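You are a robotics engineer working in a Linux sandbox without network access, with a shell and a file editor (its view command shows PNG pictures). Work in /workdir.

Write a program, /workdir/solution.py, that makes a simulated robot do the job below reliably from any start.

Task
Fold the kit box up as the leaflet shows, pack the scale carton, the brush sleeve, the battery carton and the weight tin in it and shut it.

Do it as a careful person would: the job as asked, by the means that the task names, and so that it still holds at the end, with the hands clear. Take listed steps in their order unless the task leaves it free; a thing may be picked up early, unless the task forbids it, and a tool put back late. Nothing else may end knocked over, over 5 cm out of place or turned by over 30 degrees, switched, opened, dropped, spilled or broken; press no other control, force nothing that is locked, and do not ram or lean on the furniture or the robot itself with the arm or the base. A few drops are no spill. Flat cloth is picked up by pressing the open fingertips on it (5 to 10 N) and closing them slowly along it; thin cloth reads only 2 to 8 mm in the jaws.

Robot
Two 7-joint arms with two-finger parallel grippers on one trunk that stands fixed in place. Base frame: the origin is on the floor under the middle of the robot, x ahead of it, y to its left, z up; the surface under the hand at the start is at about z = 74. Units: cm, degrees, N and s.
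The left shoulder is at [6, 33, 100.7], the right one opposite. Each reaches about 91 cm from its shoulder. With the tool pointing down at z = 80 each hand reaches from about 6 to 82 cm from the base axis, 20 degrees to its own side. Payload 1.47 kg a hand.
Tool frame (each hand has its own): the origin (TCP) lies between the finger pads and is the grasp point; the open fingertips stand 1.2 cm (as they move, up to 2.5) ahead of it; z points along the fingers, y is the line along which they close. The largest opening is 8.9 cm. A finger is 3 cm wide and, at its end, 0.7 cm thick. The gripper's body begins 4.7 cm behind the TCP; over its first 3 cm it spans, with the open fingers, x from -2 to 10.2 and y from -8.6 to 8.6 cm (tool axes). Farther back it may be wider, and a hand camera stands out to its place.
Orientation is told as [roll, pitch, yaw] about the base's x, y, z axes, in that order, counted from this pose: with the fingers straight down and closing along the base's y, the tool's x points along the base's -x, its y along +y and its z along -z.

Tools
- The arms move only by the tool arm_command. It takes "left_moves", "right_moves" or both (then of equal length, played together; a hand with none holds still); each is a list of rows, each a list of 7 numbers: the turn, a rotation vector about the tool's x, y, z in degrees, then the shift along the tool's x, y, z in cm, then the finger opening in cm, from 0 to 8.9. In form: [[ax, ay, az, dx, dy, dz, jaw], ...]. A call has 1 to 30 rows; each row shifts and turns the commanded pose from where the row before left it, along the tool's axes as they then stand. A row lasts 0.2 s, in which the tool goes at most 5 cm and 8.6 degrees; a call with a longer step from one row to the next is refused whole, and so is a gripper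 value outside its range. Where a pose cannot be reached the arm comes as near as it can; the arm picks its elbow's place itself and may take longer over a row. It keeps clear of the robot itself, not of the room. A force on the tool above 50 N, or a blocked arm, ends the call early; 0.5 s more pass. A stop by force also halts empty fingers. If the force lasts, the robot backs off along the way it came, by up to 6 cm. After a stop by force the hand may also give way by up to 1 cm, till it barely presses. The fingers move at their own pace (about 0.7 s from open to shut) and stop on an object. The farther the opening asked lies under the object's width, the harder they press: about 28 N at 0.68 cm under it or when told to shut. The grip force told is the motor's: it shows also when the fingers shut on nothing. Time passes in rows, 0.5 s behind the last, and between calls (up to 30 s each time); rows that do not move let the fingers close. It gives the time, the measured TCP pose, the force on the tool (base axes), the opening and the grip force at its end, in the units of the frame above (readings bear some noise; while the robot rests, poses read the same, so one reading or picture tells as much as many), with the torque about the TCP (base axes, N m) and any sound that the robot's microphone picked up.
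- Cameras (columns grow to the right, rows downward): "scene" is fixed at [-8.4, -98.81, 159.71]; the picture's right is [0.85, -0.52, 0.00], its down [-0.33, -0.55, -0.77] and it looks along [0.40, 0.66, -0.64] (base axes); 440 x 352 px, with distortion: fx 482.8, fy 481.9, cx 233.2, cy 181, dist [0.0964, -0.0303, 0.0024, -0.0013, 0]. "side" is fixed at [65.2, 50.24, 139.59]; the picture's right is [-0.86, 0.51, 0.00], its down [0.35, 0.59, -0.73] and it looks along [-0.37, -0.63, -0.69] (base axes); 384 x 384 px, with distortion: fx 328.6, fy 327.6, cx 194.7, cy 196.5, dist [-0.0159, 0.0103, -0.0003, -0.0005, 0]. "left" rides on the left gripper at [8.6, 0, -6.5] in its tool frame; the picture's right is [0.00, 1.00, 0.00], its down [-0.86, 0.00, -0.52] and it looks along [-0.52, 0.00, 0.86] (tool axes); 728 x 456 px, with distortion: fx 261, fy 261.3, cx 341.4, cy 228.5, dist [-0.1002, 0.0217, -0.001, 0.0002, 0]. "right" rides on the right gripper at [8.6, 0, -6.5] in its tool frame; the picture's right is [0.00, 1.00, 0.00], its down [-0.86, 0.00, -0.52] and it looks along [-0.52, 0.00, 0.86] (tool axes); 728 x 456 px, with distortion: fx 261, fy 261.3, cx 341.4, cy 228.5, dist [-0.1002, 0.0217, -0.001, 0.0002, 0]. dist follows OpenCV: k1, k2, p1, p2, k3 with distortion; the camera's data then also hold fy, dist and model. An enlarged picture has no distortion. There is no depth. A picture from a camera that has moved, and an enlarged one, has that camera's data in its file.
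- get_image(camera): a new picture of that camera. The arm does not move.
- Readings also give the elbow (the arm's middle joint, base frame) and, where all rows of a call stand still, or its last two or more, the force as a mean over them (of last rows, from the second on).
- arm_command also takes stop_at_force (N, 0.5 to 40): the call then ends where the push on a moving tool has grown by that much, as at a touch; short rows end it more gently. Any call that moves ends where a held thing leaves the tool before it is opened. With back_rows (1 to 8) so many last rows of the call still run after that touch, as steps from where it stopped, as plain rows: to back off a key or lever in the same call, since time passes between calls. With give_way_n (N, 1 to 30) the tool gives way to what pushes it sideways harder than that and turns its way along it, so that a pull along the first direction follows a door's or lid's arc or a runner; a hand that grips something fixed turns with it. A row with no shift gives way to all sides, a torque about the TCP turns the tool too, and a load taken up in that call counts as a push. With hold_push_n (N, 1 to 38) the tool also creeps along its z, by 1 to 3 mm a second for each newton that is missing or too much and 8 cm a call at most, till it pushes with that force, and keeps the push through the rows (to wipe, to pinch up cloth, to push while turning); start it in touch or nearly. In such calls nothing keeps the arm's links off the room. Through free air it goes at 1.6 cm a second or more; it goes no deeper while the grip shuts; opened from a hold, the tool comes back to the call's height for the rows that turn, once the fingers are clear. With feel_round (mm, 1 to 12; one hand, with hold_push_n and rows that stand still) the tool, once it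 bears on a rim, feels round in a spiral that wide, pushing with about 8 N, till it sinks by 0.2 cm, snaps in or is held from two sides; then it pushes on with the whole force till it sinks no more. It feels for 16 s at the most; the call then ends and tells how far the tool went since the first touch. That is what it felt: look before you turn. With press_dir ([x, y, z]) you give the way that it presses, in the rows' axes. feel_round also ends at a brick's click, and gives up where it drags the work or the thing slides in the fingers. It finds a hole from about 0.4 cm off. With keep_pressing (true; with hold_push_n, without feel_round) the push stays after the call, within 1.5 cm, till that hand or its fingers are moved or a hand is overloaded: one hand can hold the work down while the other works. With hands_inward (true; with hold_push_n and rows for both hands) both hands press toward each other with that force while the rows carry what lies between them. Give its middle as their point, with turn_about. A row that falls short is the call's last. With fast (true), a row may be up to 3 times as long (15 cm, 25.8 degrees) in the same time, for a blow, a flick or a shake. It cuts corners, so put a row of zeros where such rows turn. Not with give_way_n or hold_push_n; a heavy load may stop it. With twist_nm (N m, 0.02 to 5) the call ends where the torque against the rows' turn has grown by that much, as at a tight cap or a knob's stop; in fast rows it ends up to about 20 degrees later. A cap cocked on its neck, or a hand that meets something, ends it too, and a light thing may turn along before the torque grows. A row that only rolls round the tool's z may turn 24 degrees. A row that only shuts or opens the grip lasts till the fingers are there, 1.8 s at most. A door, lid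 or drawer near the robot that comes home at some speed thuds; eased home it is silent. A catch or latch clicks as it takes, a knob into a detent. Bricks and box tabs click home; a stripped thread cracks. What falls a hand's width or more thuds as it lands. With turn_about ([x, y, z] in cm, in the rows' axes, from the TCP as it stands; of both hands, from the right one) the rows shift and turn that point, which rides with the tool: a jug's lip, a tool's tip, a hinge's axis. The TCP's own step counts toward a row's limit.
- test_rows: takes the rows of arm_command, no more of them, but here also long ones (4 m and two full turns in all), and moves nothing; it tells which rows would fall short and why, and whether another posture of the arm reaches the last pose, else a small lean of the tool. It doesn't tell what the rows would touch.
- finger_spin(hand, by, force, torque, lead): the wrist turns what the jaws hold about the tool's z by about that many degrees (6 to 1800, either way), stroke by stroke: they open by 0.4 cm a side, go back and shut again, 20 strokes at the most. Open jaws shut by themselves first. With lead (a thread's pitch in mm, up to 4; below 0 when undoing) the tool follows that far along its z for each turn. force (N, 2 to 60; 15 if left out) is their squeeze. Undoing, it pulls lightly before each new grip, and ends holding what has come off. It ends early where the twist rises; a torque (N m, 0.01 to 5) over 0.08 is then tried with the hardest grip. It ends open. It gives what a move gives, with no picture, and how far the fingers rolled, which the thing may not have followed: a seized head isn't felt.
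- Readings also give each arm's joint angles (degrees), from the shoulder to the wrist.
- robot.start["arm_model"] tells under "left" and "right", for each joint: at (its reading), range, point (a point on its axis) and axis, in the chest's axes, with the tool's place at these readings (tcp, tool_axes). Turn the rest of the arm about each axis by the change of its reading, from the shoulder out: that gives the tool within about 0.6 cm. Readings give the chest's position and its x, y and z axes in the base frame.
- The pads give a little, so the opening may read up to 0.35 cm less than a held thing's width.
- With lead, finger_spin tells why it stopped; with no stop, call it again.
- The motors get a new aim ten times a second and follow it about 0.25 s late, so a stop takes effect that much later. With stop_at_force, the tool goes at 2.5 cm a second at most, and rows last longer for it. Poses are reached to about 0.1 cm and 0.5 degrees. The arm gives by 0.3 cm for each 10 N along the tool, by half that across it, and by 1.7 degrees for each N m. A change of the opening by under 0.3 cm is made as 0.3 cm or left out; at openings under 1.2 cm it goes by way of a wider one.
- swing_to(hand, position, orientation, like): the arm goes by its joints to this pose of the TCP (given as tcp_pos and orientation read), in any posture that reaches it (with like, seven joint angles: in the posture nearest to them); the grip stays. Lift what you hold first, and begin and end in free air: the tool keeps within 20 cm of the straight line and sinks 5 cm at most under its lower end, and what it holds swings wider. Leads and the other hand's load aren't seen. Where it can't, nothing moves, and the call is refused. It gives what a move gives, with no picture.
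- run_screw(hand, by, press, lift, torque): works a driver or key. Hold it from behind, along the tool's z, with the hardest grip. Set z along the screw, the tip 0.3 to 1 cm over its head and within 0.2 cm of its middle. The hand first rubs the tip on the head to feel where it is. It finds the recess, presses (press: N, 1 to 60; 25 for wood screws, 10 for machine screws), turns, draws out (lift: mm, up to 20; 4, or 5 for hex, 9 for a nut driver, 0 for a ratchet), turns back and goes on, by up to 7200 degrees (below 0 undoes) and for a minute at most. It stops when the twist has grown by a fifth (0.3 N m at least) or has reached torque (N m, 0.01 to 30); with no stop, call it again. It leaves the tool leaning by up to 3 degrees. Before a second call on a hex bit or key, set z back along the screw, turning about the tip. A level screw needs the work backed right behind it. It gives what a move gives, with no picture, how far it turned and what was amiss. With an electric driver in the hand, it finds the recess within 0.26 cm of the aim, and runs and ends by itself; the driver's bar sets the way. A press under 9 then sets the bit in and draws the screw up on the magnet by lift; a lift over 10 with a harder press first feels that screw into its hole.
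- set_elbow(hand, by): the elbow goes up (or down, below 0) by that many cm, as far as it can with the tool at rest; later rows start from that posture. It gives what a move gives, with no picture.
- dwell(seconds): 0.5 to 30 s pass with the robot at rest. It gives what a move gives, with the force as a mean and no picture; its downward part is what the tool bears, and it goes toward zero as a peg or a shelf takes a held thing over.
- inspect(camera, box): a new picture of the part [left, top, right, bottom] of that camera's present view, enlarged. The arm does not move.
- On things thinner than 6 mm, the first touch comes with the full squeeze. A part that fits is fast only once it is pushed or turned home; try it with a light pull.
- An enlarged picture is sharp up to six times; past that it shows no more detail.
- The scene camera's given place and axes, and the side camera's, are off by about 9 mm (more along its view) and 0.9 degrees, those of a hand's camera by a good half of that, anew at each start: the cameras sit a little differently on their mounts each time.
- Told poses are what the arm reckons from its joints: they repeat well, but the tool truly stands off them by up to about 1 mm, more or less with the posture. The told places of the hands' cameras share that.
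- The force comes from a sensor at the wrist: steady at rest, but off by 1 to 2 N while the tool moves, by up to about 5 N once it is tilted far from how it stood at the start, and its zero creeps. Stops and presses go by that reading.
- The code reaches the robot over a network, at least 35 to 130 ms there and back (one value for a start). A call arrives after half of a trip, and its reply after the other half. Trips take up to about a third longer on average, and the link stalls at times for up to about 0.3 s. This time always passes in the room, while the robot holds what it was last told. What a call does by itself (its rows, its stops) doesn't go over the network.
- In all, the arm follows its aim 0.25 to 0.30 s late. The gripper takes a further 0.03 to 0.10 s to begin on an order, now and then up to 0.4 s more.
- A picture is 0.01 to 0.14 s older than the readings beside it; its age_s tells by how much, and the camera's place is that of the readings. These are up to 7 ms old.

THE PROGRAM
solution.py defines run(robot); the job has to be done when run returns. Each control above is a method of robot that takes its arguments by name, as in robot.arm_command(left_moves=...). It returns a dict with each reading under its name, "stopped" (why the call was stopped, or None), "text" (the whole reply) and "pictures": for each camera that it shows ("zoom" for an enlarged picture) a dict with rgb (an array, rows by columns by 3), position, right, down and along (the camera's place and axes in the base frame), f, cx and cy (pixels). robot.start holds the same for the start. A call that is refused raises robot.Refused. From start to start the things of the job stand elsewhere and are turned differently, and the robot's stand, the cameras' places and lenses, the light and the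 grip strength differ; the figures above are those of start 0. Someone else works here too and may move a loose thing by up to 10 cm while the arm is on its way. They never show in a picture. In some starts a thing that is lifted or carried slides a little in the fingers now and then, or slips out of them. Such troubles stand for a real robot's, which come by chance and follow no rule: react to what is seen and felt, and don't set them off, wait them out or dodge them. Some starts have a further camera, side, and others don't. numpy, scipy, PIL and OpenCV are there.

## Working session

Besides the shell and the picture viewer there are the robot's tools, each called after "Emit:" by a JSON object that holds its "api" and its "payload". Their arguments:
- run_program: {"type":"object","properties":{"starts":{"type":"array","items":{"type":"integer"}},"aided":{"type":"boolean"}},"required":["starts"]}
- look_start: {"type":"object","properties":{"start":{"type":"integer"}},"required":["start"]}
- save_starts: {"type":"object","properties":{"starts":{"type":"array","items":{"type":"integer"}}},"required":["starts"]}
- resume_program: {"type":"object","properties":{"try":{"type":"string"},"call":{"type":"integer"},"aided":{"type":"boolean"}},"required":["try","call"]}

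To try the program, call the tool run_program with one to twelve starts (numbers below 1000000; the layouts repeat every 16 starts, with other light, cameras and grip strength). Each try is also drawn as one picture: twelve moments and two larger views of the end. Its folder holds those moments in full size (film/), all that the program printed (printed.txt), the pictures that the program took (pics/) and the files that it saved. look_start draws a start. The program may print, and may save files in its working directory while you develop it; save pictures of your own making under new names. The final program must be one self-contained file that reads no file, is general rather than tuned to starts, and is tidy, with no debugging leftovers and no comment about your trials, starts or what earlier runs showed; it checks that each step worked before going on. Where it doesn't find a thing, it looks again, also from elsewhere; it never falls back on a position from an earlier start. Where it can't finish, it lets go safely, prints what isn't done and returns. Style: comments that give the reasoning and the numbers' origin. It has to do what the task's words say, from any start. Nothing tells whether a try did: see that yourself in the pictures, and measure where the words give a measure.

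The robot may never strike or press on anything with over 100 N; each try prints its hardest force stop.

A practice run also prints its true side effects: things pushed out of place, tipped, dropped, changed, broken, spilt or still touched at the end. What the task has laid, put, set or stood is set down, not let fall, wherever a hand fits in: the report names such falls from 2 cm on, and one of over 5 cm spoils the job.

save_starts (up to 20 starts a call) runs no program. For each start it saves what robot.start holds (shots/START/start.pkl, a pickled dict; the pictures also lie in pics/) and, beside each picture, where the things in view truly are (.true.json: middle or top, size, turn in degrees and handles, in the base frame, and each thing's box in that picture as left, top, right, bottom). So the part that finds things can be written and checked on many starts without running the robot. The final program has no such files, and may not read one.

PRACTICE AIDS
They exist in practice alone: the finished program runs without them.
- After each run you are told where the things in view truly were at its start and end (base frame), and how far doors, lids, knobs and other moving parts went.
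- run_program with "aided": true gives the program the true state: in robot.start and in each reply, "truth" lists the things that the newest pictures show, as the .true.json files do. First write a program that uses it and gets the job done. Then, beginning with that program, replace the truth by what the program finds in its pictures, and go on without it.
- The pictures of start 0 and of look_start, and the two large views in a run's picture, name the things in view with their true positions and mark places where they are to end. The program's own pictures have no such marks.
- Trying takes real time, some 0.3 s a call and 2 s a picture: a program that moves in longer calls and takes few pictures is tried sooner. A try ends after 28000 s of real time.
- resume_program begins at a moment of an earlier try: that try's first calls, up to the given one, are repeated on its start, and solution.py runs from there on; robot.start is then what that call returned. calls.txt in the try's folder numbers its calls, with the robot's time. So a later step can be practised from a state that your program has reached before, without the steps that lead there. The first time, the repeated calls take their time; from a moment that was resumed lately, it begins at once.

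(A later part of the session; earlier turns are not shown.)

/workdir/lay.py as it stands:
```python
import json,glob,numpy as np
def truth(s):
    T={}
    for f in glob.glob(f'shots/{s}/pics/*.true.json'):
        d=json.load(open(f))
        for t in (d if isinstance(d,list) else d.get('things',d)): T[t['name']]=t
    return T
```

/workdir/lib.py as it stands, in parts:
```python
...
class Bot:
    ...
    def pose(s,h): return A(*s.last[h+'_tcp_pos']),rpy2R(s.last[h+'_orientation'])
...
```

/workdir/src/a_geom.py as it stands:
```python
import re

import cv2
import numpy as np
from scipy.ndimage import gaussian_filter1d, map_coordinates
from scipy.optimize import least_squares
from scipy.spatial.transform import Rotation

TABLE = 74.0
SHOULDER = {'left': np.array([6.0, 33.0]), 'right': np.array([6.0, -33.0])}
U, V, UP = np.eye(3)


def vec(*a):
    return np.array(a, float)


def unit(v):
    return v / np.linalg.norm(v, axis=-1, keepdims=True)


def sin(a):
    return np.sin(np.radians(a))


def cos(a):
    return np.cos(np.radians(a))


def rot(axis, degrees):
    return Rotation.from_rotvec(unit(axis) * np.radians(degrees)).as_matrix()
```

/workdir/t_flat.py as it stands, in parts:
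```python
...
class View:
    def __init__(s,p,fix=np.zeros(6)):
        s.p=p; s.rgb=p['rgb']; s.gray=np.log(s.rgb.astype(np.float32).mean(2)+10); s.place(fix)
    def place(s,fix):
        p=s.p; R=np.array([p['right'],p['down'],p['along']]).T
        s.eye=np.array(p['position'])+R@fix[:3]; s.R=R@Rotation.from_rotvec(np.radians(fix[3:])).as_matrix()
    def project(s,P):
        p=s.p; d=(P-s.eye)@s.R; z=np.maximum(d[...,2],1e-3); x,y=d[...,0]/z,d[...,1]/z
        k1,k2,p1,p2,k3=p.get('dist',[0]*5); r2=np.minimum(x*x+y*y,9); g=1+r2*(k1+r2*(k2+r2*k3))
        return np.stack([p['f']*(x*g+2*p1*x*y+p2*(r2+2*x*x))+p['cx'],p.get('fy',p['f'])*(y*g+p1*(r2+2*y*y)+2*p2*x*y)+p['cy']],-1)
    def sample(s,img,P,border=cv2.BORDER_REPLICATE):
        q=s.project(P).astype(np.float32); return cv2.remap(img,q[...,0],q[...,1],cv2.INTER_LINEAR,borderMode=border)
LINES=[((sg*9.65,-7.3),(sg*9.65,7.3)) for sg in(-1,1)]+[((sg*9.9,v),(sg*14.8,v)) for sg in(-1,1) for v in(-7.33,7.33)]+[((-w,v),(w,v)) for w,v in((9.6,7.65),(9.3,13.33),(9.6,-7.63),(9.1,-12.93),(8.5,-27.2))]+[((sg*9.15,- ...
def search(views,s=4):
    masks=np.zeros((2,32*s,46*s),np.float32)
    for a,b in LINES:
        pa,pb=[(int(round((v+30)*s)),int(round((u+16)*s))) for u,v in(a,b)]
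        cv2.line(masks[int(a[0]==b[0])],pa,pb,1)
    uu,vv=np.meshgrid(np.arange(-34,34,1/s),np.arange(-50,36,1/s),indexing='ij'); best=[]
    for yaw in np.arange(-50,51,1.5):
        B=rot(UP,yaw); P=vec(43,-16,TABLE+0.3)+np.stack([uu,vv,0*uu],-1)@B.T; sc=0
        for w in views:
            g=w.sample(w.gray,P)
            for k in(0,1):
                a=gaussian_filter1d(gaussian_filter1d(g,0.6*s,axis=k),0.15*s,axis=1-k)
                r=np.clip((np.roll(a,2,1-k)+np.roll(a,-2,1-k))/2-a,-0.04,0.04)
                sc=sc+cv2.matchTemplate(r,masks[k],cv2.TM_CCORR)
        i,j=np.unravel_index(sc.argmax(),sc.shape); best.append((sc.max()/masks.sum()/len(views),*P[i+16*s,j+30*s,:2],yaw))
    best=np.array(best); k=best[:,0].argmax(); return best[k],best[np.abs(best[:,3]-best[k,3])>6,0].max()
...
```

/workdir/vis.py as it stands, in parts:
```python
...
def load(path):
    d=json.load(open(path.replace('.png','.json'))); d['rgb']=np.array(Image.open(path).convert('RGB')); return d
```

```bash
cd /workdir && sed -i 's/np.log(s.rgb.astype(np.float32).mean(2)+10)/np.log(s.rgb.astype(np.float32)+10).mean(2)/; s/r=np.clip((np.roll(a,2,1-k)+np.roll(a,-2,1-k))\/2-a,-0.04,0.04)/r=np.clip(np.minimum(np.roll(a,2,1-k),np.roll(a,-2,1-k))-a,0,0.03)/' t_flat.py && cat > t2.py <<'E'
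from t_flat import *
from lay import truth
np.set_printoptions(precision=3,suppress=True,linewidth=200)
for s in range(16):
    st=pickle.load(open(f'shots/{s}/start.pkl','rb')); t=truth(s)['kit box']
    b,second=search([View(st['pictures'][c]) for c in('right',)])
    print(s,b[0].round(4),second.round(4),b[1:]-[*t['centre'][:2],(t['yaw']+360)%360-180])
for f in sorted(glob.glob('runs/058*/*[AB].pkl')):
    p=pickle.load(open(f,'rb')); t=p['truth']['kit box']
    b,second=search([View(p)])
    print(f[9:],b[0].round(4),second.round(4),b[1:]-[*t['centre'][:2],(t['yaw']+360)%360-180])
E
python3 t2.py
```

```text
0 0.0134 0.0053 [ 0.001 -0.025  0.   ]
1 0.0192 0.0052 [-0.476  0.406  0.5  ]
2 0.0189 0.0057 [ 0.199  0.289 -0.5  ]
3 0.0075 0.0054 [7.182 2.124 0.   ]
4 0.012 0.0073 [-0.352 -0.488 -1.   ]
5 0.0102 0.0061 [-0.879 -0.65   0.5  ]
6 0.0076 0.0063 [0.403 0.209 0.   ]
7 0.0119 0.0049 [-0.014  0.311  0.   ]
8 0.0171 0.0069 [-0.48  -0.244  0.5  ]
9 0.0173 0.0063 [-0.376 -0.318  0.   ]
10 0.0163 0.0069 [ 0.043 -0.429  0.   ]
11 0.0132 0.0059 [ 0.424 -0.776  0.   ]
12 0.0155 0.0059 [-0.442  0.326 -1.   ]
13 0.0159 0.0061 [ 0.88  -0.383 -0.5  ]
14 0.0182 0.007 [ 0.237 -0.085  0.   ]
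15 0.023 0.0064 [-0.32   0.384  0.   ]
start16/leftA.pkl 0.0156 0.0053 [0.465 0.508 0.   ]
start16/leftB.pkl 0.0144 0.0055 [-0.334 -0.194  1.5  ]
start16/rightA.pkl 0.0218 0.0061 [0.233 0.241 0.   ]
start16/rightB.pkl 0.0223 0.0052 [-0.463 -0.559  0.   ]
start19/leftA.pkl 0.0183 0.0059 [ 0.265 -0.676 -1.5  ]
start19/leftB.pkl 0.019 0.006 [-0.216  0.477 -1.5  ]
start19/rightA.pkl 0.0182 0.0053 [ 0.021 -0.481  0.   ]
start19/rightB.pkl 0.0199 0.0056 [0.069 0.637 0.   ]
start23/leftA.pkl 0.0189 0.0052 [-0.268  0.557  0.   ]
start23/leftB.pkl 0.0192 0.0051 [ 0.249 -0.435  0.   ]
start23/rightA.pkl 0.0226 0.005 [0.241 0.065 0.   ]
start23/rightB.pkl 0.0215 0.0047 [-0.25  -0.443  0.   ]
start24/leftA.pkl 0.0178 0.007 [-0.552  0.502  0.5  ]
start24/leftB.pkl 0.0195 0.0071 [ 0.314 -0.67   0.5  ]
start24/rightA.pkl 0.0168 0.0062 [-0.263 -0.23  -1.   ]
start24/rightB.pkl 0.0207 0.0067 [ 0.218  0.055 -1.   ]
start25/leftA.pkl 0.017 0.0059 [-0.777  0.086  1.5  ]
start25/leftB.pkl 0.0217 0.0057 [ 0.87  -0.212  0.   ]
start25/rightA.pkl 0.0206 0.0059 [-0.932 -0.266  0.   ]
start25/rightB.pkl 0.0215 0.0053 [0.79  0.132 0.   ]
start27/leftA.pkl 0.0237 0.0054 [-0.692  0.162  0.   ]
start27/leftB.pkl 0.0191 0.0071 [ 0.343 -0.539  0.   ]
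start27/rightA.pkl 0.0174 0.006 [-0.219  0.325  0.   ]
start27/rightB.pkl 0.0189 0.0067 [ 0.18  -0.066  0.   ]
```

```bash
cd /workdir && cat > t3.py <<'E'
from t_flat import *
np.set_printoptions(precision=2,suppress=True,linewidth=200)
def segments(lines,step=2.0):
    P,T,I=[],[],[]
    for i,(a,b) in enumerate(lines):
        a,b=vec(*a,0.3),vec(*b,0.3); n=max(1,round(np.linalg.norm(b-a)/step))
        for k in range(n): P.append(a+(b-a)*(k+0.5)/n); T.append((b-a)/n); I.append(i)
    return np.array(P),np.array(T),np.array(I)
OFF=np.arange(-40,41)*0.05
def profiles(w,P,T):
    N=unit(np.cross(T,P-w.eye)); Q=P[:,None,None]+N[:,None,None]*OFF[:,None,None]+T[:,None,None]*np.linspace(-.45,.45,10)[:,None]
    g=w.sample(w.gray,Q.reshape(len(P),-1,3)).reshape(len(P),len(OFF),-1).mean(2)
    return N,gaussian_filter1d(g,1.6,axis=1)
def ridge(g,k=8): return np.minimum(np.roll(g,k,1),np.roll(g,-k,1))-g
def world(pose,P): return vec(pose[0],pose[1],TABLE)+P@rot(UP,pose[2]).T
def calibrate(views,pose):
    P,T,I=segments(LINES); x=np.r_[pose,np.zeros(12)]
    for win in(1.2,0.6,0.3):
        obs=[]
        for c,w in views:
            w.place(x[3+6*c:9+6*c]); Pw=world(x,P); Tw=T@rot(UP,x[2]).T; N,g=profiles(w,Pw,Tw)
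            r=np.where(np.abs(OFF)<=win,ridge(g),-1); k=r.argmax(1); q=w.project(Pw+N*OFF[k,None])
            t=unit(w.project(Pw+0.1*Tw)-w.project(Pw)); ok=(r.max(1)>0.012)&(np.abs(OFF[k])<win-0.01)&(q[:,0]>5)&(q[:,0]<723)&(q[:,1]>5)&(q[:,1]<280)
            obs.append((ok,q,t[:,::-1]*[1,-1]*np.linalg.norm(Pw-w.eye,axis=1)[:,None]/w.p['f']))
        def res(x):
            out=[]
            for (c,w),(ok,q,n) in zip(views,obs):
                w.place(x[3+6*c:9+6*c]); out.append(((w.project(world(x,P))-q)*n).sum(1)[ok]/0.06)
            return np.concatenate(out+[x[3:]/0.8])
        x=least_squares(res,x,loss='cauchy',f_scale=1+2*win).x
    e=res(x)[:-12]*0.06
    return x,e,obs
if __name__=='__main__':
  acc=[]; E=[]
  for d in sorted(glob.glob('runs/058*')):
    fs=sorted(glob.glob(d+'/*[AB].pkl'))
    if len(fs)<4: continue
    ps=[pickle.load(open(f,'rb')) for f in fs]; views=[(int('right' in f),View(p)) for f,p in zip(fs,ps)]; t=ps[0]['truth']['kit box']
    b,_=search([views[2][1]]); x,e,obs=calibrate(views,b[1:])
    print(d[9:],x[:3]-[*t['centre'][:2],(t['yaw']+360)%360-180],x[3:9],x[9:],len(e),np.median(np.abs(e)).round(3))
    uu,vv=np.meshgrid(np.arange(-17,17,0.05),np.arange(-34,22,0.05),indexing='ij')
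    for c,w in views:
        g=w.sample(w.gray,world(x,np.stack([uu,vv,0*uu+0.3],-1))); acc.append(g-cv2.GaussianBlur(g,(0,0),30))
  m=np.median(acc,0); np.save('v/mean.npy',m); Image.fromarray(np.clip(128+m*900,0,255).astype(np.uint8)).save('v/m.png')
E
python3 t3.py
```

```text
start16 [-0.03 -0.03 -0.4 ] [-0.36  0.21 -0.69  0.52 -0.14  1.11] [ 0.08 -0.45  0.19 -0.15 -0.77  0.26] 369 0.053
start19 [ 0.07 -0.03  0.11] [ 0.11 -0.47 -0.12 -0.35  0.62 -0.84] [ 0.32  0.   -0.   -0.06  0.47 -0.53] 370 0.051
start23 [ 0.   -0.18 -0.38] [-0.42  0.22 -0.17 -0.09 -0.23  0.59] [-0.09 -0.19  0.03  0.01 -0.29  0.55] 361 0.057
start24 [-0.   -0.06 -0.26] [-0.06  0.03  0.22 -0.49 -0.6   0.13] [ 0.28 -0.09 -0.05 -0.37 -0.14 -0.46] 365 0.052
start25 [-0.02 -0.    0.4 ] [-0.05 -0.17  0.64 -1.   -0.1   0.18] [ 0.23  0.44  0.49 -0.44  0.14 -0.81] 352 0.039
start27 [-0.06 -0.01  0.36] [-0.12 -0.09  0.76 -0.68 -0.18 -0.46] [-0.27  0.13 -0.14 -0.02  0.11  0.04] 360 0.049
```

View /workdir/v/m.png

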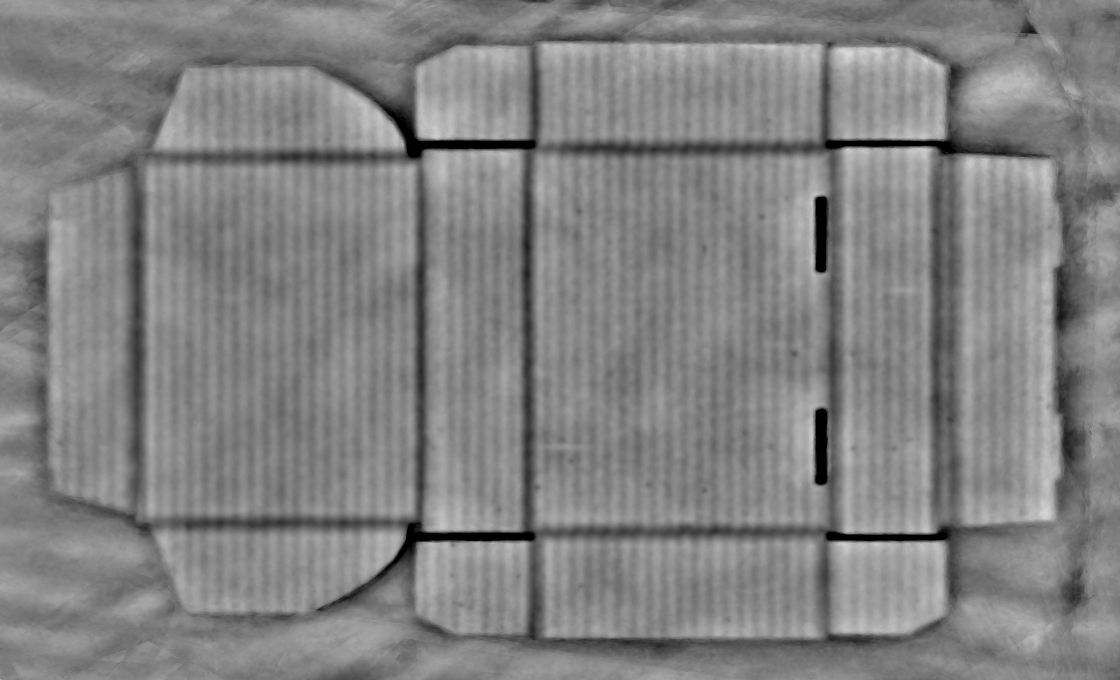

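```bash
cd /workdir && python3 - <<'E'
import numpy as np
from scipy.ndimage import gaussian_filter1d as gf
m=np.load('v/mean.npy'); u=np.arange(-17,17,0.05); v=np.arange(-34,22,0.05)
def mins(x,g,th=0.008):
    g=gf(g,2); r=np.minimum(np.roll(g,9),np.roll(g,-9))-g
    return [(round(x[i],2),round(float(r[i]),3)) for i in range(10,len(g)-10) if r[i]>th and r[i]==r[i-6:i+7].max()]
def alongv(a,b): return mins(v,m[(np.abs(u)>a)&(np.abs(u)<b)].mean(0))
def alongu(a,b): return mins(u,m[:,(v>a)&(v<b)].mean(1))
print(alongv(0,3)); print(alongv(4,6.5)); print(alongv(10.3,13))
for a,b in((-6,6),(8,12.5),(-12.5,-8),(-24,-19)): print(alongu(a,b))
g=m[np.abs(u)<8].mean(0); print(np.round(g[(v>12.2)&(v<14.5)][::2],3))
E
```

```text
[(np.float64(-32.05), 0.021), (np.float64(-29.25), 0.008), (np.float64(-27.2), 0.05), (np.float64(-26.1), 0.008), (np.float64(-25.35), 0.009), (np.float64(-24.55), 0.013), (np.float64(-23.75), 0.011), (np.float64(-23.05), 0.011), (np.float64(-22.25), 0.014), (np.float64(-21.5), 0.011), (np.float64(-20.75), 0.014), (np.float64(-19.95), 0.013), (np.float64(-19.2), 0.014), (np.float64(-18.4), 0.014), (np.float64(-17.6), 0.013), (np.float64(-16.85), 0.012), (np.float64(-16.15), 0.013), (np.float64(-15.4), 0.013), (np.float64(-14.6), 0.015), (np.float64(-12.95), 0.072), (np.float64(-11.55), 0.011), (np.float64(-10.75), 0.011), (np.float64(-9.95), 0.015), (np.float64(-9.15), 0.01), (np.float64(-7.65), 0.072), (np.float64(-5.95), 0.013), (np.float64(-5.15), 0.011), (np.float64(-4.45), 0.012), (np.float64(-3.7), 0.011), (np.float64(-2.9), 0.011), (np.float64(-2.1), 0.014), (np.float64(-1.35), 0.012), (np.float64(-0.6), 0.013), (np.float64(0.2), 0.013), (np.float64(0.95), 0.011), (np.float64(1.7), 0.012), (np.float64(2.45), 0.011), (np.float64(3.2), 0.015), (np.float64(4.0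), 0.014), (np.float64(4.8), 0.013), (np.float64(5.55), 0.015), (np.float64(6.3), 0.009), (np.float64(7.65), 0.048), (np.float64(8.8), 0.011), (np.float64(9.55), 0.012), (np.float64(10.35), 0.014), (np.float64(11.15), 0.011), (np.float64(12.85), 0.027), (np.float64(15.6), 0.011), (np.float64(16.4), 0.01), (np.float64(19.15), 0.028)]
[(np.float64(-32.0), 0.022), (np.float64(-29.25), 0.008), (np.float64(-28.45), 0.011), (np.float64(-27.2), 0.047), (np.float64(-24.55), 0.01), (np.float64(-23.8), 0.01), (np.float64(-23.0), 0.014), (np.float64(-22.25), 0.011), (np.float64(-21.45), 0.013), (np.float64(-20.75), 0.013), (np.float64(-19.95), 0.014), (np.float64(-19.2), 0.011), (np.float64(-18.4), 0.014), (np.float64(-17.65), 0.014), (np.float64(-16.9), 0.011), (np.float64(-16.1), 0.014), (np.float64(-15.35), 0.01), (np.float64(-14.55), 0.012), (np.float64(-12.9), 0.065), (np.float64(-10.75), 0.016), (np.float64(-9.95), 0.014), (np.float64(-9.2), 0.013), (np.float64(-7.6), 0.071), (np.float64(-5.95), 0.012), (np.float64(-5.2), 0.016), (np.float64(-4.4), 0.013), (np.float64(-3.65), 0.011), (np.float64(-2.9), 0.011), (np.float64(-2.1), 0.014), (np.float64(-1.35), 0.013), (np.float64(-0.55), 0.015), (np.float64(0.2), 0.012), (np.float64(0.95), 0.01), (np.float64(1.7), 0.011), (np.float64(2.45), 0.011), (np.float64(3.25), 0.017), (np.float64(4.05), 0.01), (np.float64(7.05), 0.26), (np.float64(8.8), 0.008), (np.float64(9.6), 0.011), (np.float64(10.35), 0.011), (np.float64(11.15), 0.008), (np.float64(12.85), 0.021), (np.float64(13.65), 0.009), (np.float64(14.8), 0.009), (np.float64(15.6), 0.012), (np.float64(16.4), 0.009), (np.float64(17.15), 0.008), (np.float64(19.5), 0.029)]
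[(np.float64(-26.3), 0.01), (np.float64(-23.85), 0.01), (np.float64(-23.05), 0.013), (np.float64(-22.25), 0.009), (np.float64(-21.45), 0.01), (np.float64(-20.75), 0.011), (np.float64(-20.0), 0.011), (np.float64(-19.2), 0.012), (np.float64(-18.4), 0.01), (np.float64(-17.65), 0.008), (np.float64(-13.75), 0.031), (np.float64(-9.65), 0.012), (np.float64(-8.85), 0.009), (np.float64(-7.25), 0.062), (np.float64(7.25), 0.058), (np.float64(8.7), 0.009), (np.float64(9.5), 0.011), (np.float64(10.25), 0.009), (np.float64(11.05), 0.01), (np.float64(11.8), 0.008), (np.float64(13.7), 0.039), (np.float64(19.8), 0.016)]
[(np.float64(-15.2), 0.035), (np.float64(-9.6), 0.058), (np.float64(9.6), 0.056), (np.float64(15.25), 0.031)]
[(np.float64(-15.0), 0.021), (np.float64(-9.85), 0.25), (np.float64(9.85), 0.266), (np.float64(15.05), 0.034)]
[(np.float64(-15.0), 0.031), (np.float64(-9.8), 0.31), (np.float64(9.8), 0.267), (np.float64(14.9), 0.035)]
[(np.float64(-14.0), 0.021), (np.float64(-9.15), 0.053), (np.float64(9.15), 0.056), (np.float64(13.9), 0.026)]
[ 0.032  0.024  0.003 -0.021 -0.042 -0.055 -0.06  -0.053 -0.04  -0.03
 -0.025 -0.03  -0.039 -0.045 -0.04  -0.03  -0.019 -0.008  0.003  0.017
  0.029  0.036  0.037]
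```

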